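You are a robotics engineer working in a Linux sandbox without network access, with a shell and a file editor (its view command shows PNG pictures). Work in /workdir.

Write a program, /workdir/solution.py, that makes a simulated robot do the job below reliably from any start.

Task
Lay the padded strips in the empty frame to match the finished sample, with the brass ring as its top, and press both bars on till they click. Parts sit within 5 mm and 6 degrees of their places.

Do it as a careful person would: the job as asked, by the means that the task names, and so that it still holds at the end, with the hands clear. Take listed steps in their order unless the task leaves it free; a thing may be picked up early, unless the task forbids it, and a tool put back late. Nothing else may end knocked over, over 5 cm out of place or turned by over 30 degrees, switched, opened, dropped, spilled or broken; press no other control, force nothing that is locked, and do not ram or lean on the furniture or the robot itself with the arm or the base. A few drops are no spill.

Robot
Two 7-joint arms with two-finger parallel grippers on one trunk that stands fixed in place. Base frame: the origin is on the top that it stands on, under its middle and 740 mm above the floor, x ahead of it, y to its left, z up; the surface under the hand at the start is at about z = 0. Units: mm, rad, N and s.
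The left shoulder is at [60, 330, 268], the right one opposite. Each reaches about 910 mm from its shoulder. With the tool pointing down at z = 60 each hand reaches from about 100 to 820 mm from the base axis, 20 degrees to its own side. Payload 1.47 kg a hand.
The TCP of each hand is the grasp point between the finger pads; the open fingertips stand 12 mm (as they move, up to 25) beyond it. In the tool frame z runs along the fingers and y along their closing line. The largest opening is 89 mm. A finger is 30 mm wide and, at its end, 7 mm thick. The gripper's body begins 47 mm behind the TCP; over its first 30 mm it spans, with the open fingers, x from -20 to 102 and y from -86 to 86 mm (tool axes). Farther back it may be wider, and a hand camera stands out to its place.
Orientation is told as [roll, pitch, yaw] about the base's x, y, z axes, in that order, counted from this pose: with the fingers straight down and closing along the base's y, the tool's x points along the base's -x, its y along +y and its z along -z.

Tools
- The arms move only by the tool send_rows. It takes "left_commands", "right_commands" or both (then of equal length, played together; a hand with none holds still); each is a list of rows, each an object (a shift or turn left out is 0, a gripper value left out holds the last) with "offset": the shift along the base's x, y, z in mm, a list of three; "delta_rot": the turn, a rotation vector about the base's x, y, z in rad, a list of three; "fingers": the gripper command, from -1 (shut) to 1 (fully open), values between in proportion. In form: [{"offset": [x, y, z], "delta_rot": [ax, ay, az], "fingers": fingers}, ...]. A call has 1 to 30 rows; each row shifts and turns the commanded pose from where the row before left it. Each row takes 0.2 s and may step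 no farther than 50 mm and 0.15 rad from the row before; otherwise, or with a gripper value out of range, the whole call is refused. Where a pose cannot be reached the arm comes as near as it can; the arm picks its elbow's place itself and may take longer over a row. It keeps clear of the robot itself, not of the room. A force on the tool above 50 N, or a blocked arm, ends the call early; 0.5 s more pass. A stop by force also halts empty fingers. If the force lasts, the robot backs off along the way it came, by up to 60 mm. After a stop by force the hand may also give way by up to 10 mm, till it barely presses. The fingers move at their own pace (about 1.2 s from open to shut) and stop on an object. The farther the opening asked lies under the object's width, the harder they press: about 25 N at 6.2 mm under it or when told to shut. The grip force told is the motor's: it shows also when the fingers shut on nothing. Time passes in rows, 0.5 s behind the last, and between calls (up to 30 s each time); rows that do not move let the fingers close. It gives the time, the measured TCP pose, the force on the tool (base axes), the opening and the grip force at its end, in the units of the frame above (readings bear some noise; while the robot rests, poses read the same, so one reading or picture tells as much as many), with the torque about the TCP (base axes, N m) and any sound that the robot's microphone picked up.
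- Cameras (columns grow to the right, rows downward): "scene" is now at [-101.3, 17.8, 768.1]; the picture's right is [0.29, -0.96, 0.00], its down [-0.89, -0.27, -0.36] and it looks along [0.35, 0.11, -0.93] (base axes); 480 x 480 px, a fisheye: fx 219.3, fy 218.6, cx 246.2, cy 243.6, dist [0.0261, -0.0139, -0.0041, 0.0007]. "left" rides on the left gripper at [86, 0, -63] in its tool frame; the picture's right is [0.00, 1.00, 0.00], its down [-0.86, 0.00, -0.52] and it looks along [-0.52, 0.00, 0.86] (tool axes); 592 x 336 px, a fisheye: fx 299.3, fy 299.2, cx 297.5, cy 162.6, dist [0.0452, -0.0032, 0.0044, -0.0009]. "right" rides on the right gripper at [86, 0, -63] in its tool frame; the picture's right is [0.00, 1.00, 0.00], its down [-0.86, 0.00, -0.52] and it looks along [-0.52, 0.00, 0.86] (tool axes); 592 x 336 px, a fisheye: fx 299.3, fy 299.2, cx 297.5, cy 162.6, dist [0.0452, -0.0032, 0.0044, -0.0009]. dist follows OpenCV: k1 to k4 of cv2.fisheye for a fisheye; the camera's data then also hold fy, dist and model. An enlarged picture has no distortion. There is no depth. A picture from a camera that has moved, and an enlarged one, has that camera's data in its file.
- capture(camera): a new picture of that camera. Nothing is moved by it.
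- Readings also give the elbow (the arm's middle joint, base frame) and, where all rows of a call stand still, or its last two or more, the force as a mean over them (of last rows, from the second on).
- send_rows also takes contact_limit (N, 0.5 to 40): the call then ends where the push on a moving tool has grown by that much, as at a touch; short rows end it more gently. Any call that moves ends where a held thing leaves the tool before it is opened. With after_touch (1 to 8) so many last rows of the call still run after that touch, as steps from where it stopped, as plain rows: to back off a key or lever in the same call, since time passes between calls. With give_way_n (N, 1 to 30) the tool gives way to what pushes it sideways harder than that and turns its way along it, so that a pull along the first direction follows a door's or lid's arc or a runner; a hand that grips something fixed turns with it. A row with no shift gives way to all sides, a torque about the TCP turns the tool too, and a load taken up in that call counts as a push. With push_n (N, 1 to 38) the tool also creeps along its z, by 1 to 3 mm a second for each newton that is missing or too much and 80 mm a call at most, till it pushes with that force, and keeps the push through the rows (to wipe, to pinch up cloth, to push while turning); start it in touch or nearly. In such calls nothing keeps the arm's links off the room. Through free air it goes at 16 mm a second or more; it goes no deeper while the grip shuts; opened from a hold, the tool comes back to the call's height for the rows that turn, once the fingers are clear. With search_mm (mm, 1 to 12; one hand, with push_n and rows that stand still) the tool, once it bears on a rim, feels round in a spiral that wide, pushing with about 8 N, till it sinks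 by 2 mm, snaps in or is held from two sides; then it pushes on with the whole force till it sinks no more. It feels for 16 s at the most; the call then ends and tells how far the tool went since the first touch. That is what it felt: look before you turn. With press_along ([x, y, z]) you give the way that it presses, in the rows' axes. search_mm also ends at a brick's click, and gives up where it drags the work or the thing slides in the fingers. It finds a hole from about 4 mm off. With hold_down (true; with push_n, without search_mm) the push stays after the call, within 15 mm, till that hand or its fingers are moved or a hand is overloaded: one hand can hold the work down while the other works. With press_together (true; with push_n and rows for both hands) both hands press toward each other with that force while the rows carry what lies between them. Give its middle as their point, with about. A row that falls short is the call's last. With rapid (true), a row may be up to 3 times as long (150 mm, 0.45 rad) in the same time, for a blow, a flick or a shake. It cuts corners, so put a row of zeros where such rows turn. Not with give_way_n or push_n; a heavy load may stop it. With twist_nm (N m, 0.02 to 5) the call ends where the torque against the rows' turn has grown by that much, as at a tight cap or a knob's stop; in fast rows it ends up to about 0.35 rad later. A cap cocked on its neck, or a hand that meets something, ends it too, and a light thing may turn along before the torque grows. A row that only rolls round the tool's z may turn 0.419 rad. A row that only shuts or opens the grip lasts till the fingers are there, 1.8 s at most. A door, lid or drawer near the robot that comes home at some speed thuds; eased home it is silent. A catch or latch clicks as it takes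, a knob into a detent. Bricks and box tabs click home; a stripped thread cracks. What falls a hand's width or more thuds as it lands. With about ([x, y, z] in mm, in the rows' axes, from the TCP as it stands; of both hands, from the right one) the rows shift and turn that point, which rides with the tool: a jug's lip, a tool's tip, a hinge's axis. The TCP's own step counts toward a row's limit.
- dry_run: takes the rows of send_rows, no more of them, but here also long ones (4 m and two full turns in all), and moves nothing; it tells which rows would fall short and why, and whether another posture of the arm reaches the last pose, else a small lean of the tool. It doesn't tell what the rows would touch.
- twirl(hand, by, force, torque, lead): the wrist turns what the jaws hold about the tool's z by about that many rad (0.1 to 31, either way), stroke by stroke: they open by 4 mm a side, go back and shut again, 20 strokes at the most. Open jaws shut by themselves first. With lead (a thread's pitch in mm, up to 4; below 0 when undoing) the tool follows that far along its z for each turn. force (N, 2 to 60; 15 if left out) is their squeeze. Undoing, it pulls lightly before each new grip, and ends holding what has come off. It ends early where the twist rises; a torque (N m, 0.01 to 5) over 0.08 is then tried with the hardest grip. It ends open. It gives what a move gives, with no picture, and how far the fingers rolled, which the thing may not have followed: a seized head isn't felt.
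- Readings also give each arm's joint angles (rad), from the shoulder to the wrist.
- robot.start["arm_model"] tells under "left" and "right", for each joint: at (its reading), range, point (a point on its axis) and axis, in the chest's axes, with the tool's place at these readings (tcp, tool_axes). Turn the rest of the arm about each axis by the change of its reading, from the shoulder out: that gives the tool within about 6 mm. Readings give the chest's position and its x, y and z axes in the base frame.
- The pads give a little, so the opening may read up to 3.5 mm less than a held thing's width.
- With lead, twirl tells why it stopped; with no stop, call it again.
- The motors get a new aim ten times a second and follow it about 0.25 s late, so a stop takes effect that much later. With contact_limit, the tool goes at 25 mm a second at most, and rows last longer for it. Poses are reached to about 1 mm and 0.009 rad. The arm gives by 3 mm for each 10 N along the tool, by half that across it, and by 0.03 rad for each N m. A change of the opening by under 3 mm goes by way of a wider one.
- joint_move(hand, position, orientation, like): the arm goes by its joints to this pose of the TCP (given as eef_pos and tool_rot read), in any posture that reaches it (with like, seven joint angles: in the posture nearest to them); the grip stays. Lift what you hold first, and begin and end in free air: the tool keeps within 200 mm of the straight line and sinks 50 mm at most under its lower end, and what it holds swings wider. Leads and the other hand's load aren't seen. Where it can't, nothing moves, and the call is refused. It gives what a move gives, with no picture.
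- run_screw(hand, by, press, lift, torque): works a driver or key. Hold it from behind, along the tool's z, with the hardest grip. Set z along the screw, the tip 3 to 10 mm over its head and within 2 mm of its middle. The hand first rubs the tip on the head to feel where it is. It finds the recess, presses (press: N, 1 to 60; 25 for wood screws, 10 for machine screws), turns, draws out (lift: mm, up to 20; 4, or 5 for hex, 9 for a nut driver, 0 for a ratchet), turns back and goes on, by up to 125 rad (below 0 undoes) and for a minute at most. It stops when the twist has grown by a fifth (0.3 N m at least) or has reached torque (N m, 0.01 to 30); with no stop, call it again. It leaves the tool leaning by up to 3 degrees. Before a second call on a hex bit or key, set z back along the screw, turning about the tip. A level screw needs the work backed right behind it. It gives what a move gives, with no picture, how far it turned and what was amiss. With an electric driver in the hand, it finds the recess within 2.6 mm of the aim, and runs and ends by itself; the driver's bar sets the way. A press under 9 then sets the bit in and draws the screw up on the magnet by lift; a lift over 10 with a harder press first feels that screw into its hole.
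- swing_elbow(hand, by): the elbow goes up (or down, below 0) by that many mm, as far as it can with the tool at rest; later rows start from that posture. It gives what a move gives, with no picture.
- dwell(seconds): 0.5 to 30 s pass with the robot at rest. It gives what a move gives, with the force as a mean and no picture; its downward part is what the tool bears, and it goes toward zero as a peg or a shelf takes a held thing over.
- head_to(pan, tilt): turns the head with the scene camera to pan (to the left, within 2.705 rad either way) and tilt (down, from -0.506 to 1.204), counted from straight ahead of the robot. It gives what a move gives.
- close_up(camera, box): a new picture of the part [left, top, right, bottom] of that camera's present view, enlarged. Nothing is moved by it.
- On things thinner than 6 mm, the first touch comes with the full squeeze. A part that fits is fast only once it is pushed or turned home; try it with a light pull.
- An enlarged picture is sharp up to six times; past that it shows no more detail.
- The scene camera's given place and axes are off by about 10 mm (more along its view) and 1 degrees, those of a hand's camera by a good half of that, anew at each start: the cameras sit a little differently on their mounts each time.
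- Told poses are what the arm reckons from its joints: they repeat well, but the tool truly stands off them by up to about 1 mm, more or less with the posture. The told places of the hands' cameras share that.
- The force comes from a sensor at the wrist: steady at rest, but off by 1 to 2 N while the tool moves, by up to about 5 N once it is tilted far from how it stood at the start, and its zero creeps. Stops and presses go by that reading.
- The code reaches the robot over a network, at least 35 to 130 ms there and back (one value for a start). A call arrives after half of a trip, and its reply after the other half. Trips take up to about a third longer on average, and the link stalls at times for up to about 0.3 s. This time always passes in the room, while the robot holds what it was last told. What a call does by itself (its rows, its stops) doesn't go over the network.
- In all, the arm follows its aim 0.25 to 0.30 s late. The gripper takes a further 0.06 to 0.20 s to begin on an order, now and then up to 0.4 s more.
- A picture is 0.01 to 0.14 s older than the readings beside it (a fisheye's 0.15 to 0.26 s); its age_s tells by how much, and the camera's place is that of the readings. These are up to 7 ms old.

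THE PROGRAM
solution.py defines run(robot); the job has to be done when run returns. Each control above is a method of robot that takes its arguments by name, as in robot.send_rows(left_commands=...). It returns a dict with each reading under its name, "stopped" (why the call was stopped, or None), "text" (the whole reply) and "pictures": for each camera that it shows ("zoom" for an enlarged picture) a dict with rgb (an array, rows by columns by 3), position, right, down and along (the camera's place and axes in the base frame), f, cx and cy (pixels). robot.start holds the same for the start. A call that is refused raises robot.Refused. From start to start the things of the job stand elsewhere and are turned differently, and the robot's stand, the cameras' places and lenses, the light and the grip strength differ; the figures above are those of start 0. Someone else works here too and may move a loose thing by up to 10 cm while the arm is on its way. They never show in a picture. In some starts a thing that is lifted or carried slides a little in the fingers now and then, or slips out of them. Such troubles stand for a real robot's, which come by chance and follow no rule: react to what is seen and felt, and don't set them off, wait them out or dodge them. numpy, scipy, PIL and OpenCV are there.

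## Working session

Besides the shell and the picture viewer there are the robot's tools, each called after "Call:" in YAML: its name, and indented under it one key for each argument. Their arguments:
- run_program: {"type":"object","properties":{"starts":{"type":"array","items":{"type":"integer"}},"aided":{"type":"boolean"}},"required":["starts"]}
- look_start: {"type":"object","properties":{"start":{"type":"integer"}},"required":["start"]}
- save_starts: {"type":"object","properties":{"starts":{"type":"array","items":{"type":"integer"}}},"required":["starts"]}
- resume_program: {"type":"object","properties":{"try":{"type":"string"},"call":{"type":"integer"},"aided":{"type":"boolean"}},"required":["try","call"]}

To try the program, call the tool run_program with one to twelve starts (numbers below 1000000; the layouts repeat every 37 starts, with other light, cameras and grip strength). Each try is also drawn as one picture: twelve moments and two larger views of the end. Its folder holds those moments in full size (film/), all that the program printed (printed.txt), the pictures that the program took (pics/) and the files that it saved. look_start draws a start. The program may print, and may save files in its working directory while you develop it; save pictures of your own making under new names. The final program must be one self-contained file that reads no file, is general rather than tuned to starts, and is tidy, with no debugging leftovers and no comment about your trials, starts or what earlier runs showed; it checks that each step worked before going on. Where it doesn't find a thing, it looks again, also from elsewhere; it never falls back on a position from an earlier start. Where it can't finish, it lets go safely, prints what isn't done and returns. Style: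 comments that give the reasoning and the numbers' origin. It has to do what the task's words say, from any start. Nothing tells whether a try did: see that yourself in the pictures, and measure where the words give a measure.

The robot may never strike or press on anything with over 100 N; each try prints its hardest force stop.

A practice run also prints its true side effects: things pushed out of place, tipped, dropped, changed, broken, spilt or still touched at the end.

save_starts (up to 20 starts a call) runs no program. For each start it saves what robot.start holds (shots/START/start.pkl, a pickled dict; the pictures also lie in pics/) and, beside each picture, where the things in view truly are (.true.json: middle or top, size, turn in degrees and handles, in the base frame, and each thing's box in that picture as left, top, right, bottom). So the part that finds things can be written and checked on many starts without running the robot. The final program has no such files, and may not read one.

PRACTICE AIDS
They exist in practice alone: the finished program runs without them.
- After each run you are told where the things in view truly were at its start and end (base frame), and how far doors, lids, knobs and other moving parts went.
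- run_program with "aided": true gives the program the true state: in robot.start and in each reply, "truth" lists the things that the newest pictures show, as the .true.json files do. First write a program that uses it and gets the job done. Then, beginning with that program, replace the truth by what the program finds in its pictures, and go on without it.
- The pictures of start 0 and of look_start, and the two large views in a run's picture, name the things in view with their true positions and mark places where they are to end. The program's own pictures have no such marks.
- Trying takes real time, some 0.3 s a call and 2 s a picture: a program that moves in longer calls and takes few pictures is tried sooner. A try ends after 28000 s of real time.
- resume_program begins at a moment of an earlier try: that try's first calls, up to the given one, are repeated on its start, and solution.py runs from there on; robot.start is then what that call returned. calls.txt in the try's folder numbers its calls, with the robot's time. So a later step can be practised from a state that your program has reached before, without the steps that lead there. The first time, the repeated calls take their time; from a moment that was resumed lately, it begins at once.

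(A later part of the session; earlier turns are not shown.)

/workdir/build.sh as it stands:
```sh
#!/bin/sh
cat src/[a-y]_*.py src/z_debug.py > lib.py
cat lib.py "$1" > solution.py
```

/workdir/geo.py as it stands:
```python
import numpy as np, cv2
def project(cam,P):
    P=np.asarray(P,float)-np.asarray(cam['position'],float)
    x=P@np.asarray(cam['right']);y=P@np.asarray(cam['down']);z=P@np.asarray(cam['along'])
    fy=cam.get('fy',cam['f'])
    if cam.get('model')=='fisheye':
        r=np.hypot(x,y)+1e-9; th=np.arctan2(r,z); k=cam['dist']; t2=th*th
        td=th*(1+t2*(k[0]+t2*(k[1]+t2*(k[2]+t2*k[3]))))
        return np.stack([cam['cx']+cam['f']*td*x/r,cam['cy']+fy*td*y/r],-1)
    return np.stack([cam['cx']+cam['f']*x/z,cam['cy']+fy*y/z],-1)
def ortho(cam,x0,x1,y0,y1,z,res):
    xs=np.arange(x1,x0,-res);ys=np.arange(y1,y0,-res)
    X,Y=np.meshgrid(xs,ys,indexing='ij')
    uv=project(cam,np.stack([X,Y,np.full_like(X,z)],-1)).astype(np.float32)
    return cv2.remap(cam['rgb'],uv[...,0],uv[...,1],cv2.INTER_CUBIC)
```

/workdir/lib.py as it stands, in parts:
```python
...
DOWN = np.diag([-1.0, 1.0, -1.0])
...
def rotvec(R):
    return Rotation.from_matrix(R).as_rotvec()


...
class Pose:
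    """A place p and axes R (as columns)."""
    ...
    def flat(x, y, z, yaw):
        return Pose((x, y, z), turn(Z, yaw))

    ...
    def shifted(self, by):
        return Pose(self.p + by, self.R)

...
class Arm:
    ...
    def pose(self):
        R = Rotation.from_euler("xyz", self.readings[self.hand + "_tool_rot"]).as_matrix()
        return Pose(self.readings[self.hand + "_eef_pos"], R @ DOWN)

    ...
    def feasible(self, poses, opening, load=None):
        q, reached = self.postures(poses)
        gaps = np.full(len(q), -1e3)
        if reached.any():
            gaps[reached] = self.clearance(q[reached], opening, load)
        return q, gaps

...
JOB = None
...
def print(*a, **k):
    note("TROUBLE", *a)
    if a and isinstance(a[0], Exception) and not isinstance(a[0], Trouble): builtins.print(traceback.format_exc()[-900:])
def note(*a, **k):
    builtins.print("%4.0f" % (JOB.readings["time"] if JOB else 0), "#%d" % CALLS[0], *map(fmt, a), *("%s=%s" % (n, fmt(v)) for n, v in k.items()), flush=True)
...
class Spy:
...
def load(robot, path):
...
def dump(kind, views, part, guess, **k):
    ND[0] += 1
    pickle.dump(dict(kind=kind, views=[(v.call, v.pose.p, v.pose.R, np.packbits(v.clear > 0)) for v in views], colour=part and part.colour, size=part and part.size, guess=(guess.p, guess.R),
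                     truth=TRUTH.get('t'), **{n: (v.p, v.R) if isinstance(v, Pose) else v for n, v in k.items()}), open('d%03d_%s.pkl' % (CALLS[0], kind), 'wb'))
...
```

```bash
cd /workdir && cat lg.sh c.sh r1.py r2.py src/z_debug.py; ls runs/038_start81; head -60 runs/038_start81/printed.txt | cut -c1-220
```

```text
#!/bin/sh
for r in "$@"; do echo "== $r"
grep -v "^$" runs/$r/printed.txt | grep -v " look \|    way \|locate\|peek\| fit \| grip \|in hand\| frame <\| lay <\| end <\|saved\|level <\|inspect <\|press 3.00 high=-\?[01]\.\|stopped in row\|calibrated\| down <\|heard: snap\|on pegs .0 0 0. high=[1-4]\|press 10.00 high=-\?[01]\." | sed 's/ piece of / /; s/ force=.*//; s/the //g' | cut -c1-${W:-150} | awk '{k=$0; sub(/^ *[0-9]+ #[0-9]+ /,"",k); if (k!=p) print; p=k}' | head -${N:-40}; done
#!/bin/sh
grep -v "^$" runs/$1/printed.txt | grep -v "peek" | awk -v a=$2 -v b=$3 '{n=substr($2,2)+0; if (n>=a && n<=b) print}' | sed 's/ piece of / /; s/the //g' | cut -c1-${4:-190}


def run(robot):
    global JOB
    job = JOB = Job(Spy(robot))
    job.work()
    job.leave()
    note("END", *job.left_over(), real=time.time() - T0)
    builtins.print('\n' * 3000)


def run(robot):
    global JOB
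    job = JOB = load(Spy(robot), '/workdir/runs/RUN/PKL.pkl')
    job.work()
    job.leave()
    note("END", *job.left_over(), real=time.time() - T0)
    builtins.print('\n' * 3000)

import time, pickle, os
T0 = time.time()
JOB = None
def fmt(v):
    if isinstance(v, Pose):
        R = v.R @ DOWN if v.R[2, 2] < -0.3 else v.R
        return "<%s|%s>" % (" ".join("%.1f" % x for x in v.p), " ".join("%.3f" % x for x in Rotation.from_matrix(R).as_euler("xyz")))
    if isinstance(v, np.ndarray): return "[%s]" % " ".join("%.4g" % round(x, 3 if np.abs(v).max() < 0.2 else 1) for x in v.ravel())
    if isinstance(v, (float, np.floating)): return "%.2f" % v
    return str(v)
import builtins, traceback
def print(*a, **k):
    note("TROUBLE", *a)
    if a and isinstance(a[0], Exception) and not isinstance(a[0], Trouble): builtins.print(traceback.format_exc()[-900:])
def note(*a, **k):
    builtins.print("%4.0f" % (JOB.readings["time"] if JOB else 0), "#%d" % CALLS[0], *map(fmt, a), *("%s=%s" % (n, fmt(v)) for n, v in k.items()), flush=True)
CALLS = [0]
class Spy:
    def __init__(s, robot): s._r = robot; s.start = robot.start; s.Refused = robot.Refused
    def __getattr__(s, name):
        f = getattr(s._r, name)
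        def g(**k):
            CALLS[0] += 1
            r = f(**k)
            if name in ('capture', 'close_up'):
                TRUTH['n'] = TRUTH.get('n', 2) + 1
                if 'truth' in r: TRUTH['t'] = r['truth']
            extra = [l for l in r['text'].split('\n') if not (l.startswith(('left_', 'right_', 'chest', 'head', 'time')) or 'joints allow' in l or l.startswith('stops so far'))]
            extra = [e for e in extra if 'changed by as much' not in e]
            if name in ('send_rows', 'joint_move') and extra: note('   ', name, [e[:18] if 'changed by as much' in e else e[:150] for e in extra])
            return r
        return g
def save(job, name):
    r = job.robot; job.robot = None
    for a in job.arms: a.robot = None
    ch = job.chart; v = ch.views; ch.views = []; like = ch.like; ch.like = {'wood': like['wood']}
    pts = ch.points; ch.points = pts.astype(np.float32)
    def plain(o):
        if isinstance(o, Pose): return ('Pose', o.p, o.R)
        if isinstance(o, (list, tuple)): return type(o)(plain(x) for x in o)
        return o
    st = dict(frame=plain(job.frame), sample=plain(job.sample), lay=job.lay, furniture=plain(job.furniture), scene_mount=job.scene_mount,
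              parts=[(p.colour, p.size, plain(p.slot), plain(p.pose), p.done) for p in job.parts],
              arms=[(a.mount, a.tip_error, plain(a.aim)) for a in job.arms], call=CALLS[0],
              start={k: v for k, v in r.start.items() if k != 'pictures'}, wood=(like['wood'] * 255).astype(np.uint8), tray=(like['tray'] * 255).astype(np.uint8), seen=ch.seen)
    pickle.dump(st, open(name + '.pkl', 'wb'))
    ch.views = v; ch.like = like; ch.points = pts
    job.robot = r
    for a in job.arms: a.robot = r
def load(robot, path):
    st = pickle.load(open(path, 'rb'))
    def rich(o):
        if isinstance(o, tuple) and len(o) == 3 and isinstance(o[0], str): return Pose(o[1], o[2])
        if isinstance(o, (list, tuple)): return type(o)(rich(x) for x in o)
        return o
    now = robot.start; robot.start = {**st['start'], **{k: v for k, v in now.items() if k != 'arm_model'}}
    job = Job(robot); job.frame = rich(st['frame']); job.sample = rich(st['sample']); job.lay = st['lay']; job.furniture[:] = rich(st['furniture']); job.scene_mount = st['scene_mount']
    for c, size, slot, pose, done in st['parts']:
        p = Part(c, BAR if c == 'brown' else size, rich(slot)); p.pose = rich(pose); p.done = done; job.parts.append(p)
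        if p.is_bar: p.slot = Pose((0, np.sign(p.slot.p[1]) * PEG_ACROSS, RAIL + BAR[2] / 2))
    for a, (m, t, aim) in zip(job.arms, st['arms']): a.mount, a.tip_error, a.aim = m, t, rich(aim)
    ch = Chart.__new__(Chart); xs, ys = np.arange(-40, 820, 2.5), np.arange(-1020, 1020, 2.5)
    ch.points = np.stack([*np.meshgrid(xs, ys, indexing='ij'), np.full((len(xs), len(ys)), 16.)], -1); ch.like = {k: st.get(k, 0 * st['wood']) / np.float32(255) for k in ('wood', 'tray')}; ch.seen = st['seen']; ch.views = []
    job.ready = True; job.chart = ch; CALLS[0] = st['call']
    return job
TRUTH = {}
def true_of(part, pose):
    T = [t for t in TRUTH.get('t', []) if abs(t['size'][0] - part.size[0]) < 3 or part.is_bar]
    if not T: return None
    t = min(T, key=lambda t: np.linalg.norm(t['centre'] - pose.p))
    return "%s,%s,%s" % (t['centre'], t['yaw'], t['tilt'])
ND = [0]
def dump(kind, views, part, guess, **k):
    ND[0] += 1
    pickle.dump(dict(kind=kind, views=[(v.call, v.pose.p, v.pose.R, np.packbits(v.clear > 0)) for v in views], colour=part and part.colour, size=part and part.size, guess=(guess.p, guess.R),
                     truth=TRUTH.get('t'), **{n: (v.p, v.R) if isinstance(v, Pose) else v for n, v in k.items()}), open('d%03d_%s.pkl' % (CALLS[0], kind), 'wb'))
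_vi = View.__init__
def _init(s, picture, *a):
    _vi(s, picture, *a); s.call = TRUTH.get('n')
View.__init__ = _init

def peek(arm, part):
    if 'truth' in arm.robot.start:
        arm.robot.capture(camera=arm.hand)
        note('peek', arm.pose, arm.opening, arm.force, true_of(part, arm.pose))
calls.txt
film
film.png
pics
prep.pkl
printed.txt
solution.py
  40 #30 calibrated left <339.0 -278.1 0.0|0.000 0.000 -1.536> mount=[-1.5 2.8 -4.7 -0.9 1.1 -0.7] tip=-0.02
  71 #53 calibrated right <338.2 -278.3 0.0|0.000 0.000 -1.534> mount=[-11 0.9 -20.9 1 -0 -0.7] tip=-0.12
  75 #61 push left <158.6 -290.0 36.7|0.000 0.850 -0.000> way=[60 -0 0] cost=-3.66
  90 #64 refused <252.5 3.0 359.6|-0.002 0.000 1.502> <158.6 -290.0 81.7|0.000 0.850 -0.000> q=[9.6 -3.3 0.6 20 0.2 14.7 -6.2] to=[11.5 10.2 0 10.6 7.5 15.2 -22.2]
  92 #66 refused <224.3 -173.9 125.2|0.000 -0.005 0.466> <158.6 -290.0 81.7|0.000 0.850 -0.000> q=[12.1 3.2 0.5 19.5 -0.2 8.8 -14] to=[11.5 10.2 0 10.6 7.5 15.2 -22.2]
  93 #68 refused <223.5 -174.3 210.4|0.000 0.002 0.485> <158.6 -290.0 81.7|0.000 0.850 -0.000> q=[11.9 2.2 0.7 18.3 -0.1 11 -13.9] to=[11.5 10.2 0 10.6 7.5 15.2 -22.2]
  93 #68 TROUBLE joint_move was refused: it found no way there; nothing moved
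  93 #68 push left <272.5 -419.4 37.1|0.000 -0.300 -1.571> way=[0 110 0] cost=11.00
 114 #74 push left <272.5 -391.3 37.8|0.000 -0.450 -1.571> way=[0 80 0] cost=6.50
 128 #79 push left <143.3 -266.1 37.9|0.000 -0.600 -1.571> way=[60 -0 0] cost=14.13
 145 #85 push left <272.5 -395.5 37.1|0.000 -0.300 -1.571> way=[0 80 0] cost=25.00
 162 #91 push left <272.5 -395.5 37.1|0.000 -0.300 -1.571> way=[0 80 0] cost=25.00
 176 #96 push left <272.5 -395.5 37.1|0.000 -0.300 -1.571> way=[0 80 0] cost=25.00
 190 #101 push left <272.5 -395.5 37.1|0.000 -0.300 -1.571> way=[0 80 0] cost=25.00
 204 #106 push left <272.5 -395.5 37.1|0.000 -0.300 -1.571> way=[0 80 0] cost=25.00
 218 #111 push left <272.5 -395.5 37.1|0.000 -0.300 -1.571> way=[0 80 0] cost=25.00
 232 #116 push left <272.5 -395.5 37.1|0.000 -0.300 -1.571> way=[0 80 0] cost=25.00
 246 #121 push left <272.5 -395.5 37.1|0.000 -0.300 -1.571> way=[0 80 0] cost=25.00
 260 #126 push left <272.5 -395.5 37.1|0.000 -0.300 -1.571> way=[0 80 0] cost=25.00
 273 #131 push left <272.5 -395.5 37.1|0.000 -0.300 -1.571> way=[0 80 0] cost=25.00
 287 #136 push left <272.5 -395.5 37.1|0.000 -0.300 -1.571> way=[0 80 0] cost=25.00
 300 #141 push left <272.5 -395.5 37.1|0.000 -0.300 -1.571> way=[0 80 0] cost=25.00
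 313 #146 push left <272.5 -395.5 37.1|0.000 -0.300 -1.571> way=[0 80 0] cost=25.00
 327 #151 push left <272.5 -395.5 37.1|0.000 -0.300 -1.571> way=[0 80 0] cost=25.00
 341 #156 push left <272.5 -395.5 37.1|0.000 -0.300 -1.571> way=[0 80 0] cost=25.00
 354 #161 push left <272.5 -395.5 37.1|0.000 -0.300 -1.571> way=[0 80 0] cost=25.00
 368 #166 push left <272.5 -395.5 37.1|0.000 -0.300 -1.571> way=[0 80 0] cost=25.00
 381 #171 push left <272.5 -395.5 37.1|0.000 -0.300 -1.571> way=[0 80 0] cost=25.00
 395 #176 push left <272.5 -395.5 37.1|0.000 -0.300 -1.571> way=[0 80 0] cost=25.00
 413 #183 END the white piece of 172 mm the white piece of 152 mm the pink piece of 132 mm the pink piece of 112 mm the cream piece of 92 mm the cream piece of 72 mm the yellow piece of 52 mm the yellow piece of 32 mm th
```

```bash
cd /workdir && sed -n 286,305p src/e_job.py; cat fake.py j7.py
```

```text
        for eye in part.eyes:
            liking -= 3 * np.exp(-((eyes - eye) ** 2).sum(1) / 70 ** 2)
        grasp, ways = self.best_grasp(part), []
        for arm in self.arms:
            q, gaps = arm.feasible(poses, arm.opening)
            effort = np.abs(q - arm.q).max(1) / 2 + 3 * (grasp is not None and grasp.arm is not arm)
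            ways += [(effort[i] - liking[i], arm.hand, i, arm) for i in np.flatnonzero(gaps > 10)]
        if not ways:
            raise self.mirage(part, f"no hand can look at {part}")
        *_, i, arm = min(ways)
        part.eyes.append(eyes[i])
        note("look", arm.hand, z=z[i], slant=slant[i], side=side[i], across=across[i])
        arm.travel(poses[i])
        return self.view_for(part, arm)

    def place_of(self, part):
        return self.frame @ part.slot if part.done else part.pose

    def in_frame(self, point):
        return np.abs(self.frame.inv()(point)[:2]).max() < OUTER + 10
from off import *
class Fake:
    class Refused(Exception): pass
    def __init__(s): s.start={}
def job_of(path):
    j=load(Fake(),path); lib.JOB=j; return j
def parked(j):
    for a in j.arms:
        j.readings[a.hand+'_joint angles']=PARKED.copy(); t=a.tool_at(PARKED)
        j.readings[a.hand+'_eef_pos']=t.p; j.readings[a.hand+'_tool_rot']=Rotation.from_matrix(t.R@DOWN).as_euler('xyz'); j.readings[a.hand+'_gripper_width']=34; a.aim=t
from fake import *
import sys
j=job_of('runs/036_start56/p17.pkl'); parked(j); j.furniture[:]=[]
class Stop(Exception): pass
out=[]
def note(*a,**k):
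    if a[0]=='push': out.append((a[1][0],k['way'].round().astype(int)[:2].tolist(),round(float(np.arccos(-a[2].R[2,2])),2))); raise Stop
lib.note=note
for p in j.parts:
    if not p.done: p.pose=None
for p in j.parts: p.done=False; p.pose=None
for x in range(250,330,20):
    row=[]
    for y in (-300,-270,-240,-210,-180,180,210,240,270,300):
        j.frame=Pose.flat(x,y,0,-1.57)
        bad=[k for k,p in enumerate(j.parts) if not j.placers(p)]
        if not bad: row.append('.'); continue
        try: j.shift_frame()
        except Stop: row.append(str(out[-1]).replace(' ','').replace("'",''))
        except Trouble as e: row.append(str(e)[:12])
    print(x,' '.join('%-18s'%r for r in row),flush=True)
```

View /workdir/runs/038_start81/film.png

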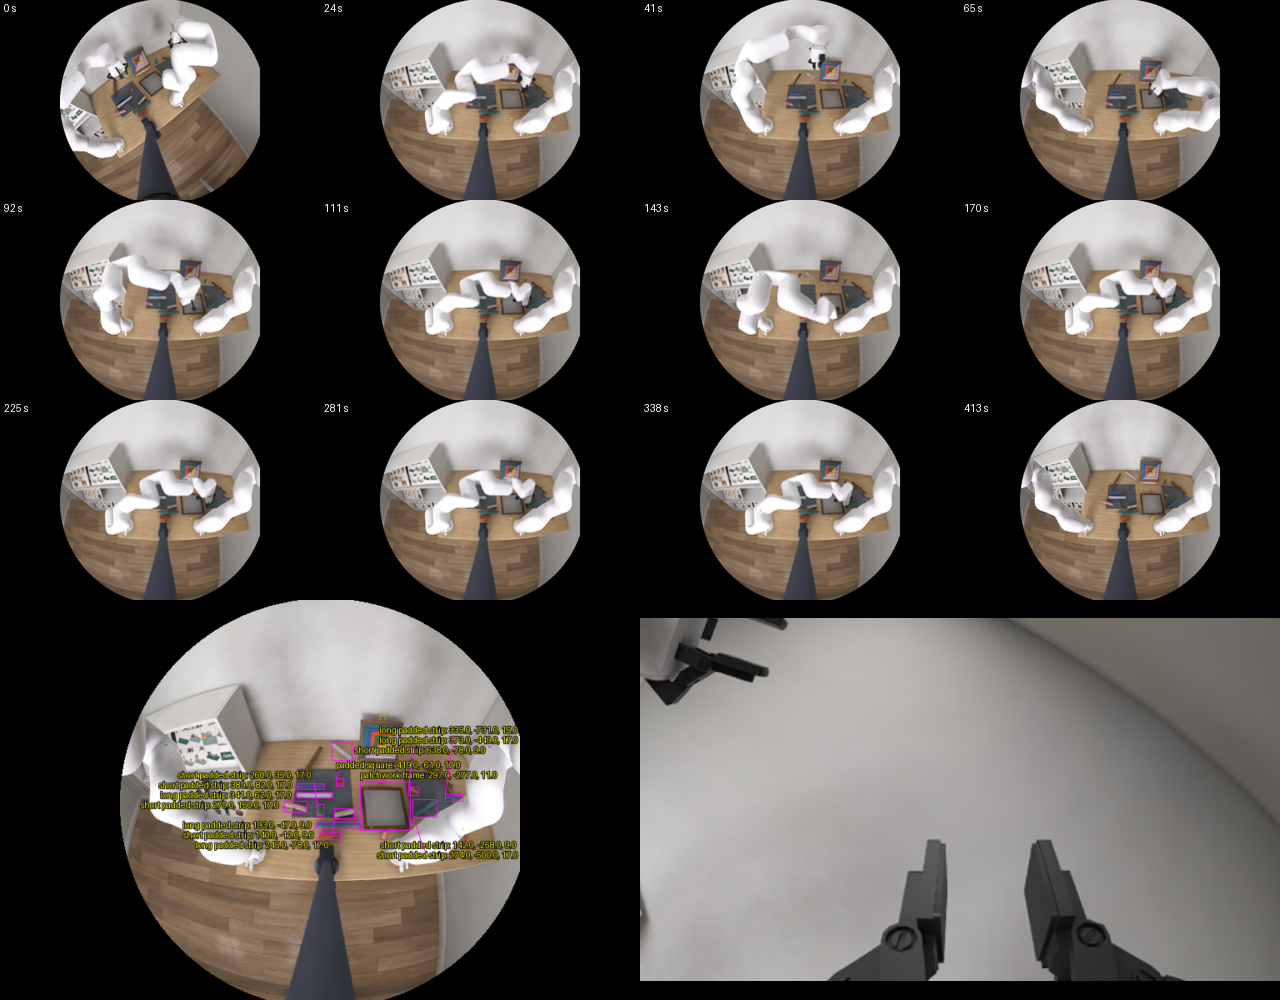

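```bash
cd /workdir && grep -n "yellow piece of 52" runs/038_start104/printed.txt | head -3; awk '/saved 6/{f=1} /saved 7/{f=0} f' runs/038_start104/printed.txt | grep -v "locate\| look " | sed 's/ piece of / /; s/the //g' | cut -c1-210 | head -70
```

```text
83: 310 #225 locate the yellow piece of 52 mm ('<205.9 -316.5 13.0|0.000 0.000 1.475>', '51.34', '0.94', np.int64(1)) ('<205.8 -316.5 13.0|0.000 0.000 1.475>', '51.33', '0.94', np.int64(1))
87: 316 #229 fit the yellow piece of 52 mm <204.4 -316.2 9.0|0.000 0.000 1.483> q=0.95 L=51.90 o=0.88 e=[1 1] truth=None
89: 320 #231 TROUBLE the fingers didn't get down beside the yellow piece of 52 mm
 528 #359 saved 6 real=901.21
 537 #366    way <468.8 136.0 17.0|0.000 0.000 2.328> belief=1.00 odds=1.00 o=0.49
 537 #366    way <467.7 131.1 26.9|1.403 0.222 2.259> belief=0.50 odds=1.00 o=0.35
 537 #366    way <469.1 136.1 18.5|-1.341 0.127 2.302> belief=0.50 odds=1.00 o=0.37
 537 #366 fit yellow 32 mm <468.8 136.0 17.0|0.000 0.000 2.328> q=0.08 L=31.01 o=0.49 e=[1 1] truth=None
 537 #366 TROUBLE views of yellow 32 mm don't agree
 546 #374    way <430.4 207.3 17.0|-0.000 -0.000 2.285> belief=1.00 odds=1.00 o=0.87
 546 #374    way <430.7 206.7 17.8|1.312 -0.065 2.202> belief=0.50 odds=1.00 o=0.66
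 546 #374    way <431.3 207.3 18.0|-1.568 0.000 2.411> belief=0.50 odds=1.00 o=0.48
 546 #374 fit yellow 32 mm <430.4 207.3 17.0|-0.000 -0.000 2.285> q=0.95 L=32.60 o=0.87 e=[1 1] truth=None
 552 #377 grip right <430.5 207.1 45.9|0.002 0.000 2.281> want=[430.4 207.3 45.5] width=19.60 direct=True skew=False
 557 #381 in hand <-0.2 -0.0 28.9|0.000 0.000 -0.000> <0.2 0.1 28.8|-0.001 -0.002 0.003> sure=0.98
 557 #381 frame <366.5 -72.2 0.0|0.000 0.000 -1.521>
 557 #381 lay <367.6 -98.1 43.8|-0.000 0.002 -3.088> rise=6.26 tight=False aside=3.50
 564 #387 end <367.6 -97.9 49.6|0.002 0.009 -3.091> want=[367.2 -98.6 50.1] force=[0 0.2 0.1] turn=[0.002 0.007 0.003]
 569 #391 press 3.00 high=0.00 force=[-0.1 0.1 0.3]
```

```bash
cd /workdir && ./c.sh 038_start104 222 359 230 | grep -v "locate\| look \|   way" | head -70
```

```text
 316 #229 fit yellow 52 mm <204.4 -316.2 9.0|0.000 0.000 1.483> q=0.95 L=51.90 o=0.88 e=[1 1] truth=None
 317 #231     send_rows ["left hand out of reach, approached as far as arm can: row 10 (row 10: arm would meet robot's body; short by 4.0 mm and 0.0 rad)"]
 320 #231 TROUBLE fingers didn't get down beside yellow 52 mm
 338 #241 fit yellow 52 mm <204.5 -317.2 9.0|-0.000 -0.000 1.485> q=0.95 L=51.05 o=0.93 e=[1 1] truth=None
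 340 #243     send_rows ["left hand out of reach, approached as far as arm can: row 10 (row 10: arm would meet robot's body; short by 4.0 mm and 0.0 rad)"]
 342 #243 TROUBLE fingers didn't get down beside yellow 52 mm
 353 #251 fit yellow 52 mm <204.4 -316.6 9.0|0.000 -0.000 1.480> q=0.95 L=51.23 o=0.88 e=[1 1] truth=None
 355 #253     send_rows ["left hand out of reach, approached as far as arm can: row 10 (row 10: arm would meet robot's body; short by 4.0 mm and 0.0 rad)"]
 358 #253 TROUBLE fingers didn't get down beside yellow 52 mm
 370 #262 fit yellow 52 mm <204.4 -316.8 9.0|0.000 0.000 1.478> q=0.94 L=51.25 o=0.85 e=[1 1] truth=None
 370 #262 push left <208.5 -272.0 33.6|0.000 0.000 1.478> way=[-3.6 -38.8 0] cost=-35.00
 394 #276 fit yellow 52 mm <201.2 -351.5 9.0|0.000 0.000 1.481> q=0.96 L=51.91 o=0.85 e=[1 1] truth=None
 396 #278     send_rows ["left hand out of reach, approached as far as arm can: row 10 (row 10: arm would meet robot's body; short by 4.0 mm and 0.0 rad)"]
 398 #278 TROUBLE fingers didn't get down beside yellow 52 mm
 416 #288 fit yellow 52 mm <201.2 -352.4 9.0|-0.000 0.000 1.478> q=0.95 L=52.68 o=0.88 e=[1 1] truth=None
 417 #290     send_rows ["left hand out of reach, approached as far as arm can: row 10 (row 10: arm would meet robot's body; short by 4.0 mm and 0.0 rad)"]
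 420 #290 TROUBLE fingers didn't get down beside yellow 52 mm
 429 #298 fit yellow 52 mm <201.1 -352.3 9.0|0.000 0.000 1.474> q=0.95 L=51.77 o=0.91 e=[1 1] truth=None
 431 #300     send_rows ["left hand out of reach, approached as far as arm can: row 10 (row 10: arm would meet robot's body; short by 4.0 mm and 0.0 rad)"]
 433 #300 TROUBLE fingers didn't get down beside yellow 52 mm
 444 #308 fit yellow 52 mm <201.3 -351.4 9.0|0.000 0.000 1.476> q=0.95 L=52.15 o=0.88 e=[1 1] truth=None
 444 #308 push left <205.6 -306.6 33.6|0.000 0.000 1.476> way=[-3.7 -38.8 0] cost=-34.67
 471 #323 fit yellow 52 mm <198.1 -386.7 9.0|-0.000 0.000 1.474> q=0.95 L=51.40 o=0.84 e=[1 1] truth=None
 481 #328 grip right <197.2 -400.2 33.0|-0.007 -0.599 1.477> want=[196.7 -400.8 33.2] width=19.60 direct=False skew=False
 483 #329 set down [590 -360 1.6] <590.0 -373.5 33.0|0.000 -0.600 1.571> way=0
 491 #332 down <589.9 -374.1 32.8|0.002 -0.604 1.568> want=[590 -373.5 33] force=[-0.5 -0.3 0.2]
 502 #340 fit yellow 52 mm <590.5 -359.7 9.0|-0.000 0.000 1.575> q=0.95 L=51.76 o=0.82 e=[1 1] truth=None
 510 #344 grip right <590.5 -360.0 37.6|-0.003 -0.003 1.576> want=[590.5 -359.7 37.5] width=19.60 direct=True skew=False
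 514 #348 in hand <-0.3 0.0 28.6|0.000 0.000 -0.000> <-0.7 0.1 28.0|0.000 -0.011 0.001> sure=0.93
 514 #348 frame <366.3 -73.0 0.0|0.000 0.000 -1.519>
 514 #348 lay <341.0 -84.8 43.0|0.000 0.011 1.624> rise=7.22 tight=False aside=3.50
 521 #354 end <339.9 -85.2 50.5|-0.001 0.011 1.626> want=[340.6 -85.2 50.2] force=[0.1 0.1 -0.1] turn=[0 0.001 -0.002]
 527 #358 press 3.00 high=-0.20 force=[-0.5 0 0.2]
 528 #359 saved 6 real=901.21
```

```bash
cd /workdir && cat t_col2.py | head -60; ls runs | tail -30; grep -l "dry_run" *.py; sed -n 225,260p runs/038_start104/calls.txt | cut -c1-200
```

```text
from dev import *
from geo import *
import collections
D=collections.defaultdict(list)
def feat(rgb):
    l=np.log(rgb.astype(np.float32)+6); return np.stack([l[...,0]-l[...,1],l[...,2]-l[...,1],l[...,1]],-1)
for s in range(12):
    fr=[t for t in truth(s) if 'frame' in t['name']][0]
    a=np.radians(fr['yaw']); R=np.array([[np.cos(a),-np.sin(a),0],[np.sin(a),np.cos(a),0],[0,0,1]]); c=np.array(fr['centre'])*[1,1,0]-R@[0,15.5,0]
    ws=[]
    for p in pics(f'runs/011_start{s}')[3:]:
        F=feat(cv2.GaussianBlur(p['rgb'],(0,0),0.7)); H,Wd=F.shape[:2]
        hand='left' in p['file'] or 'right' in p['file']
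        def samp(P):
            uv=project(p,P).reshape(-1,2).round().astype(int); ok=(uv>=0).all(1)&(uv[:,0]<Wd)&(uv[:,1]<(200 if hand else H)); return F[uv[ok,1],uv[ok,0]]
        X,Y=np.meshgrid(np.arange(0,700,10.),np.arange(-550,550,10.)+c[1])
        f=samp(np.stack([X,Y,0*X],-1)); m=(f[:,1]<-0.2)&(f[:,1]>-0.8)&(f[:,0]>0.03)&(f[:,0]<0.45)&(f[:,2]>4.4)
        w=np.median(f[m],0); ws.append(w)
        if not hand: continue
        t=np.arange(-70,70,10.)
        for sg in(-1,1):
            D['brown']+=list(samp(np.stack([t,0*t+104*sg,0*t+14],-1)@R.T+c)-w)+list(samp(np.stack([0*t+104*sg,t,0*t+14],-1)@R.T+c)-w)
            D['tray']+=list(samp(np.stack([0*t+230*sg,t,0*t+8],-1)@R.T+c)-w)
        D['felt']+=list(samp(np.stack([t,t,0*t+6],-1)@R.T+c)-w)
        th=np.linspace(0,3.14,6)
        D['brass']+=list(samp(np.stack([13.5*np.cos(th),126+13.5*np.sin(th),0*th+8],-1)@R.T+c)-w)
    if s<5: print(s,np.round(ws,2).tolist())
for k,v in D.items():
    v=np.array(v); print(k,len(v),np.percentile(v,[10,25,50,75,90],axis=0).T.round(2).tolist())
029_start45
030_start45
030_start48
030_start53
030_start60
031_start53
031_start60
032_start53
032_start60
033_start53
033_start60
034_start53
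034_start60
035_start61
035_start68
035_start73
035_start82
036_start56
036_start58
036_start73
036_start82
037_start58
038_start102
038_start104
038_start107
038_start108
038_start109
038_start79
038_start81
038_start99
225 309.8 s capture
226 313.4 s joint_move
227 314.7 s send_rows
228 315.7 s dwell
229 315.8 s capture
230 317.2 s send_rows
231 319.7 s send_rows
232 322.3 s send_rows
233 324.9 s joint_move
234 327.4 s joint_move
235 328.5 s dwell
236 328.5 s capture
237 331.0 s joint_move
238 335.7 s joint_move
239 337.0 s send_rows
240 338.1 s dwell
241 338.1 s capture
242 339.6 s send_rows
243 342.2 s send_rows
244 344.7 s send_rows
245 347.6 s joint_move
246 348.6 s dwell
247 348.6 s capture
248 351.4 s joint_move
249 352.4 s send_rows
250 353.4 s dwell
251 353.5 s capture
252 355.0 s send_rows
253 357.6 s send_rows
254 360.1 s send_rows
255 362.1 s joint_move
256 363.1 s dwell
257 363.1 s capture
258 365.7 s joint_move
259 367.8 s joint_move
260 369.1 s send_rows
```

```bash
cd /workdir && cat > /tmp/p1.py <<'EOF'


def run(robot):
    global JOB
    job = JOB = load(Spy(robot), '/workdir/runs/038_start104/p05.pkl')
    arm = job.arms[0]
    arm.aim = arm.pose
    note('at', arm.pose, arm.opening)
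    out = []
    first = True
    for (x, y) in [(x, -330) for x in (170, 180, 190, 200, 210, 220, 230)] + [(170, -260), (190, -260), (130, -200), (150, -200), (190, -380)]:
        for yaw in (1.48, 0.8, 0, -0.8, -1.57, 2.3):
            top = Pose.flat(x, y, 85, yaw) @ Pose(R=DOWN)
            rows = [dict(offset=(top.p - arm.pose.p).tolist(), delta_rot=rotvec(top.R @ arm.pose.R.T).tolist())] + [dict(offset=[0, 0, -4.0])] * 13
            r = robot.dry_run(left_commands=rows)
            if first: builtins.print(r['text'][:700], list(r)); first = False
            q, g = arm.feasible([top, top.shifted(-48 * Z)], 30)
            out.append((x, y, yaw, g, r['text']))
    pickle.dump(out, open('probe.pkl', 'wb'))
    builtins.print('\n' * 3000)
EOF
ls runs/038_start104/*.pkl | grep -v /d | head -8; ./build.sh /tmp/p1.py
```

```text
runs/038_start104/p00.pkl
runs/038_start104/p01.pkl
runs/038_start104/p02.pkl
runs/038_start104/p03.pkl
runs/038_start104/p04.pkl
runs/038_start104/p05.pkl
runs/038_start104/p06.pkl
runs/038_start104/p07.pkl
```

Call:
resume_program:
  try: "038_start104"
  call: 230

```text
start 104: the program ran to its end; ended at 316 s after 72 calls; force stops 0; side effects: none; picture: runs/039_start104/film.png
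truly, at the start (base frame, mm): patchwork frame middle [381.0, -71.0, 11.0], turned -87.0 degrees; long padded strip middle [245.0, 248.0, 17.0], turned -87.0 degrees; short padded strip middle [468.0, 136.0, 17.0], turned -46.0 degrees; short padded strip middle [72.0, 181.0, 9.0], turned -44.0 degrees; short padded strip middle [299.0, 147.0, 17.0], turned -87.0 degrees; long padded strip middle [346.0, 234.0, 17.0], turned 102.0 degrees; short padded strip middle [136.0, 43.0, 9.0], turned 140.0 degrees; short padded strip middle [387.0, 287.0, 17.0], turned -87.0 degrees; long padded strip middle [396.0, 143.0, 17.0], turned -87.0 degrees; short padded strip middle [511.0, 319.0, 17.0], turned -173.0 degrees; padded square middle [606.0, 117.0, 9.0], turned -12.0 degrees; short padded strip middle [160.0, -496.0, 9.0], turned -71.0 degrees; long padded strip middle [204.0, -316.0, 9.0], turned 85.0 degrees; long padded strip middle [296.0, -425.0, 17.0], turned -168.0 degrees; short padded strip middle [377.0, -337.0, 17.0], turned -7.0 degrees; long padded strip middle [541.0, -320.0, 14.0], turned -60.0 degrees
truly, at the end (base frame, mm): patchwork frame middle [381.0, -71.0, 11.0], turned -87.0 degrees; long padded strip middle [245.0, 248.0, 17.0], turned -87.0 degrees; short padded strip middle [468.0, 136.0, 17.0], turned -46.0 degrees; short padded strip middle [299.0, 147.0, 17.0], turned -87.0 degrees; long padded strip middle [280.0, -87.0, 15.0], turned 93.0 degrees; short padded strip middle [136.0, 43.0, 9.0], turned 140.0 degrees; short padded strip middle [387.0, 287.0, 17.0], turned -87.0 degrees; long padded strip middle [320.0, -85.0, 15.0], turned -87.0 degrees; short padded strip middle [370.0, -158.0, 15.0], turned -177.0 degrees; padded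 square middle [606.0, 117.0, 9.0], turned -12.0 degrees; long padded strip middle [204.0, -316.0, 9.0], turned 85.0 degrees; long padded strip middle [296.0, -425.0, 17.0], turned -168.0 degrees; short padded strip middle [368.0, -118.0, 15.0], turned 3.0 degrees; long padded strip middle [300.0, -86.0, 15.0], turned -87.0 degrees; long padded strip middle [330.0, -585.0, 9.0], turned 172.0 degrees; long padded strip middle [391.0, -247.0, 17.0], turned -133.0 degrees
```

```bash
cd /workdir && head -12 runs/039_start104/printed.txt | cut -c1-400; python3 - <<'EOF'
import pickle,re
for x,y,yaw,g,t in pickle.load(open('runs/039_start104/probe.pkl','rb')):
    l=[s for s in t.split('\n') if 'row' in s]
    print(x,y,yaw,g.round(0),(l[0] if l else t)[:130])
EOF
```

```text
 313 #219 at <204.7 -316.4 82.7|0.000 -0.002 1.480> 30.40
left hand would fall short: row 1, 10, 11, 12, 13, 14 (row 1: the arm would meet the robot's body; short by 31.0 mm and 0.0 rad; no clear posture reaches the last pose from here) ['stopped', 'text', 'left hand would fall short', 'pictures']










170 -330 1.48 [-28. -28.] left hand would fall short: row 1, 10, 11, 12, 13, 14 (row 1: the arm would meet the robot's body; short by 31.0 mm and 0.0 rad; n
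170 -330 0.8 [-19. -18.] left hand would fall short: row 1, 2, 3, 4, 5, 6, 7, 8, 9, 10, 11, 12, 13, 14 (row 1: the arm would meet the robot's body; short b
170 -330 0 [-70. -72.] left hand would fall short: row 1, 2, 3, 4, 5, 6, 7, 8, 9, 10, 11, 12, 13, 14 (row 1: the arm would meet the robot's body; short b
170 -330 -0.8 [-19. -18.] left hand would fall short: row 1, 2, 3, 4, 5, 6, 7, 8, 9, 10, 11, 12, 13, 14 (row 1: the arm would meet the robot's body; short b
170 -330 -1.57 [-1000. -1000.] left hand would fall short: row 1, 2, 3, 4, 5, 6, 7, 8, 9, 10, 11, 12, 13, 14 (row 1: the arm would meet the robot's body; short b
170 -330 2.3 [-13. -15.] left hand would fall short: row 1, 2, 3, 4, 5, 6, 7, 8, 9, 10, 11, 12, 13, 14 (row 1: the arm would meet the robot's body; short b
180 -330 1.48 [-18. -18.] left hand would fall short: row 1, 10, 11, 12, 13, 14 (row 1: the arm would meet the robot's body; short by 21.0 mm and 0.0 rad; n
180 -330 0.8 [-11. -11.] left hand would fall short: row 1, 2, 3, 4, 5, 6, 7, 8, 9, 10, 11, 12, 13, 14 (row 1: the arm would meet the robot's body; short b
180 -330 0 [-62. -63.] left hand would fall short: row 1, 2, 3, 4, 5, 6, 7, 8, 9, 10, 11, 12, 13, 14 (row 1: the arm would meet the robot's body; short b
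180 -330 -0.8 [-11. -11.] left hand would fall short: row 1, 2, 3, 4, 5, 6, 7, 8, 9, 10, 11, 12, 13, 14 (row 1: the arm would meet the robot's body; short b
180 -330 -1.57 [-1000. -1000.] left hand would fall short: row 1, 2, 3, 4, 5, 6, 7, 8, 9, 10, 11, 12, 13, 14 (row 1: the arm would meet the robot's body; short b
180 -330 2.3 [-3. -6.] left hand would fall short: row 1, 2, 3, 4, 5, 6, 7, 8, 9, 10, 11, 12, 13, 14 (row 1: the arm would meet the robot's body; short b
190 -330 1.48 [-8. -8.] left hand would fall short: row 1, 10, 11, 12, 13, 14 (row 1: the arm would meet the robot's body; short by 13.0 mm and 0.0 rad; n
190 -330 0.8 [-4. -4.] left hand would fall short: row 12, 13, 14 (row 12: the arm would meet the robot's body; short by 4.0 mm and 0.0 rad; no clear pos
190 -330 0 [-53. -54.] left hand would fall short: row 1, 2, 3, 4, 5, 6, 7, 8, 9, 10, 11, 12, 13, 14 (row 1: the arm would meet the robot's body; short b
190 -330 -0.8 [-4. -4.] left hand would fall short: row 1, 2, 3, 4, 5, 6, 7, 8, 9, 10, 11, 12, 13, 14 (row 1: the arm would meet the robot's body; short b
190 -330 -1.57 [-1000. -1000.] left hand would fall short: row 1, 2, 3, 4, 5, 6, 7, 8, 9, 10, 11, 12, 13, 14 (row 1: the arm would meet the robot's body; short b
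190 -330 2.3 [6. 3.] left hand would fall short: row 1, 2, 3, 4, 5, 6, 7, 8, 9, 10, 11, 12, 13, 14 (row 1: the arm would meet the robot's body; short b
200 -330 1.48 [2. 2.] left hand would fall short: row 10, 11, 12, 13, 14 (row 10: the arm would meet the robot's body; short by 4.0 mm and 0.0 rad; no c
200 -330 0.8 [4. 3.] every row is in reach
200 -330 0 [-44. -45.] left hand would fall short: row 1, 2, 3, 4, 5, 6, 7, 8, 9, 10, 11, 12, 13, 14 (row 1: the arm would meet the robot's body; short b
200 -330 -0.8 [4. 3.] left hand would fall short: row 1, 2, 3, 4, 5, 6, 7, 8, 9, 10, 11, 12, 13, 14 (row 1: the arm would meet the robot's body; short b
200 -330 -1.57 [-1000. -1000.] left hand would fall short: row 1, 2, 3, 4, 5, 6, 7, 8, 9, 10, 11, 12, 13, 14 (row 1: the arm would meet the robot's body; short b
200 -330 2.3 [16. 12.] every row is in reach
210 -330 1.48 [12. 12.] left hand would fall short: row 12, 13, 14 (row 12: the arm would meet the robot's body; short by 4.0 mm and 0.0 rad; no clear pos
210 -330 0.8 [11. 11.] every row is in reach
210 -330 0 [-34. -35.] left hand would fall short: row 1, 2, 3, 4, 5, 6, 7, 8, 9, 10, 11, 12, 13, 14 (row 1: the arm would meet the robot's body; short b
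210 -330 -0.8 [12. 11.] left hand would fall short: row 1, 2, 3, 4, 5, 6, 7, 8, 9, 10, 11, 12, 13, 14 (row 1: the arm would meet the robot's body; short b
210 -330 -1.57 [-1000. -1000.] left hand would fall short: row 1, 2, 3, 4, 5, 6, 7, 8, 9, 10, 11, 12, 13, 14 (row 1: the arm would meet the robot's body; short b
210 -330 2.3 [26. 21.] every row is in reach
220 -330 1.48 [22. 22.] every row is in reach
220 -330 0.8 [20. 19.] every row is in reach
220 -330 0 [-24. -25.] left hand would fall short: row 1, 2, 3, 4, 5, 6, 7, 8, 9, 10, 11, 12, 13, 14 (row 1: the arm would meet the robot's body; short b
220 -330 -0.8 [20. 19.] left hand would fall short: row 1, 2, 3, 4, 5, 6, 7, 8, 9, 10, 11, 12, 13, 14 (row 1: the arm would meet the robot's body; short b
220 -330 -1.57 [-1000. -1000.] left hand would fall short: row 1, 2, 3, 4, 5, 6, 7, 8, 9, 10, 11, 12, 13, 14 (row 1: the arm would meet the robot's body; short b
220 -330 2.3 [35. 30.] every row is in reach
230 -330 1.48 [32. 32.] every row is in reach
230 -330 0.8 [28. 28.] every row is in reach
230 -330 0 [-15. -15.] left hand would fall short: row 1, 2, 3, 4, 5, 6, 7, 8, 9, 10, 11, 12, 13, 14 (row 1: the arm would meet the robot's body; short b
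230 -330 -0.8 [28. 28.] left hand would fall short: row 1, 2, 3, 4, 5, 6, 7, 8, 9, 10, 11, 12, 13, 14 (row 1: the arm would meet the robot's body; short b
230 -330 -1.57 [-1000. -1000.] left hand would fall short: row 1, 2, 3, 4, 5, 6, 7, 8, 9, 10, 11, 12, 13, 14 (row 1: the arm would meet the robot's body; short b
230 -330 2.3 [45. 39.] every row is in reach
170 -260 1.48 [4. 4.] left hand would fall short: row 14 (row 14: the arm would meet the robot's body; short by 3.0 mm and 0.0 rad; no clear posture rea
170 -260 0.8 [-46. -47.] left hand would fall short: row 1, 2, 3, 4, 5, 6, 7, 8, 9, 10, 11, 12, 13, 14 (row 1: the arm would meet the robot's body; short b
170 -260 0 [-23. -24.] left hand would fall short: row 1, 2, 3, 4, 5, 6, 7, 8, 9, 10, 11, 12, 13, 14 (row 1: the arm would meet the robot's body; short b
170 -260 -0.8 [-6. -6.] left hand would fall short: row 1, 2, 3, 4, 5, 6, 7, 8, 9, 10, 11, 12, 13, 14 (row 1: the arm would meet the robot's body; short b
170 -260 -1.57 [-1000. -1000.] left hand would fall short: row 1, 2, 3, 4, 5, 6, 7, 8, 9, 10, 11, 12, 13, 14 (row 1: the arm would meet the robot's body; short b
170 -260 2.3 [-7. -7.] left hand would fall short: row 1, 2, 3, 4, 5, 6, 7, 8, 9, 10, 11, 12, 13, 14 (row 1: the arm would meet the robot's body; short b
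190 -260 1.48 [19. 19.] every row is in reach
190 -260 0.8 [-27. -28.] left hand would fall short: row 1, 2, 3, 4, 5, 6, 7, 8, 9, 10, 11, 12, 13, 14 (row 1: the arm would meet the robot's body; short b
190 -260 0 [-15. -16.] left hand would fall short: row 1, 2, 3, 4, 5, 6, 7, 8, 9, 10, 11, 12, 13, 14 (row 1: the arm would meet the robot's body; short b
190 -260 -0.8 [12. 12.] left hand would fall short: row 1, 2, 3, 4, 5, 6, 7, 8, 9, 10, 11, 12, 13, 14 (row 1: the arm would meet the robot's body; short b
190 -260 -1.57 [-1000. -1000.] left hand would fall short: row 1, 2, 3, 4, 5, 6, 7, 8, 9, 10, 11, 12, 13, 14 (row 1: the arm would meet the robot's body; short b
190 -260 2.3 [11. 11.] left hand would fall short: row 13, 14 (row 13: the arm would meet the robot's body; short by 7.0 mm and 0.0 rad; no clear posture
130 -200 1.48 [-21. -22.] left hand would fall short: row 1, 2, 3, 4, 5, 6, 7, 8, 9, 10, 11, 12, 13, 14 (row 1: the arm would meet the robot's body; short b
130 -200 0.8 [-29. -30.] left hand would fall short: row 1, 2, 3, 4, 5, 6, 7, 8, 9, 10, 11, 12, 13, 14 (row 1: the arm would meet the robot's body; short b
130 -200 0 [16. 16.] left hand would fall short: row 1, 2, 3, 4, 5, 6, 7, 8, 9, 10, 11, 12, 13, 14 (row 1: the arm would meet the robot's body; short b
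130 -200 -0.8 [12. 12.] left hand would fall short: row 1, 2, 3, 4, 5, 6, 7, 8, 9, 10, 11, 12, 13, 14 (row 1: the arm would meet the robot's body; short b
130 -200 -1.57 [-1000. -1000.] left hand would fall short: row 1, 2, 3, 4, 5, 6, 7, 8, 9, 10, 11, 12, 13, 14 (row 1: the arm would meet the robot's body; short b
130 -200 2.3 [13. 13.] left hand would fall short: row 1, 2, 3, 4, 5, 6, 7, 8, 9, 10, 11, 12, 13, 14 (row 1: the arm would meet the robot's body; short b
150 -200 1.48 [-5. -5.] every row is in reach
150 -200 0.8 [-24. -24.] left hand would fall short: row 1, 2, 3, 4, 5, 6, 7, 8, 9, 10, 11, 12, 13, 14 (row 1: the arm would meet the robot's body; short b
150 -200 0 [30. 30.] left hand would fall short: row 1, 2, 3, 4, 5, 6, 7, 8, 9, 10, 11, 12, 13, 14 (row 1: the arm would meet the robot's body; short b
150 -200 -0.8 [21. 21.] left hand would fall short: row 1, 2, 3, 4, 5, 6, 7, 8, 9, 10, 11, 12, 13, 14 (row 1: the arm would meet the robot's body; short b
150 -200 -1.57 [-1000. -1000.] left hand would fall short: row 1, 2, 3, 4, 5, 6, 7, 8, 9, 10, 11, 12, 13, 14 (row 1: the arm would meet the robot's body; short b
150 -200 2.3 [22. 22.] every row is in reach
190 -380 1.48 [-1000. -1000.] left hand would fall short: row 1, 2, 3, 4, 5, 6, 7, 8, 9, 10, 11, 12, 13, 14 (row 1: the arm would meet the robot's body; short b
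190 -380 0.8 [-1000. -1000.] left hand would fall short: row 11, 12, 13, 14 (row 11: the arm would meet the other arm; short by 6.0 mm and 0.0 rad; no clear po
190 -380 0 [-1000. -1000.] left hand would fall short: row 1, 2, 3, 4, 5, 6, 7, 8, 9, 10, 11, 12, 13, 14 (row 1: the arm would meet the robot's body; short b
190 -380 -0.8 [-1000. -1000.] left hand would fall short: row 1, 2, 3, 4, 5, 6, 7, 8, 9, 10, 11, 12, 13, 14 (row 1: the arm would meet the robot's body; short b
190 -380 -1.57 [-1000. -1000.] left hand would fall short: row 1, 2, 3, 4, 5, 6, 7, 8, 9, 10, 11, 12, 13, 14 (row 1: the arm would meet the robot's body; short b
190 -380 2.3 [-1000. -1000.] every row is in reach
```

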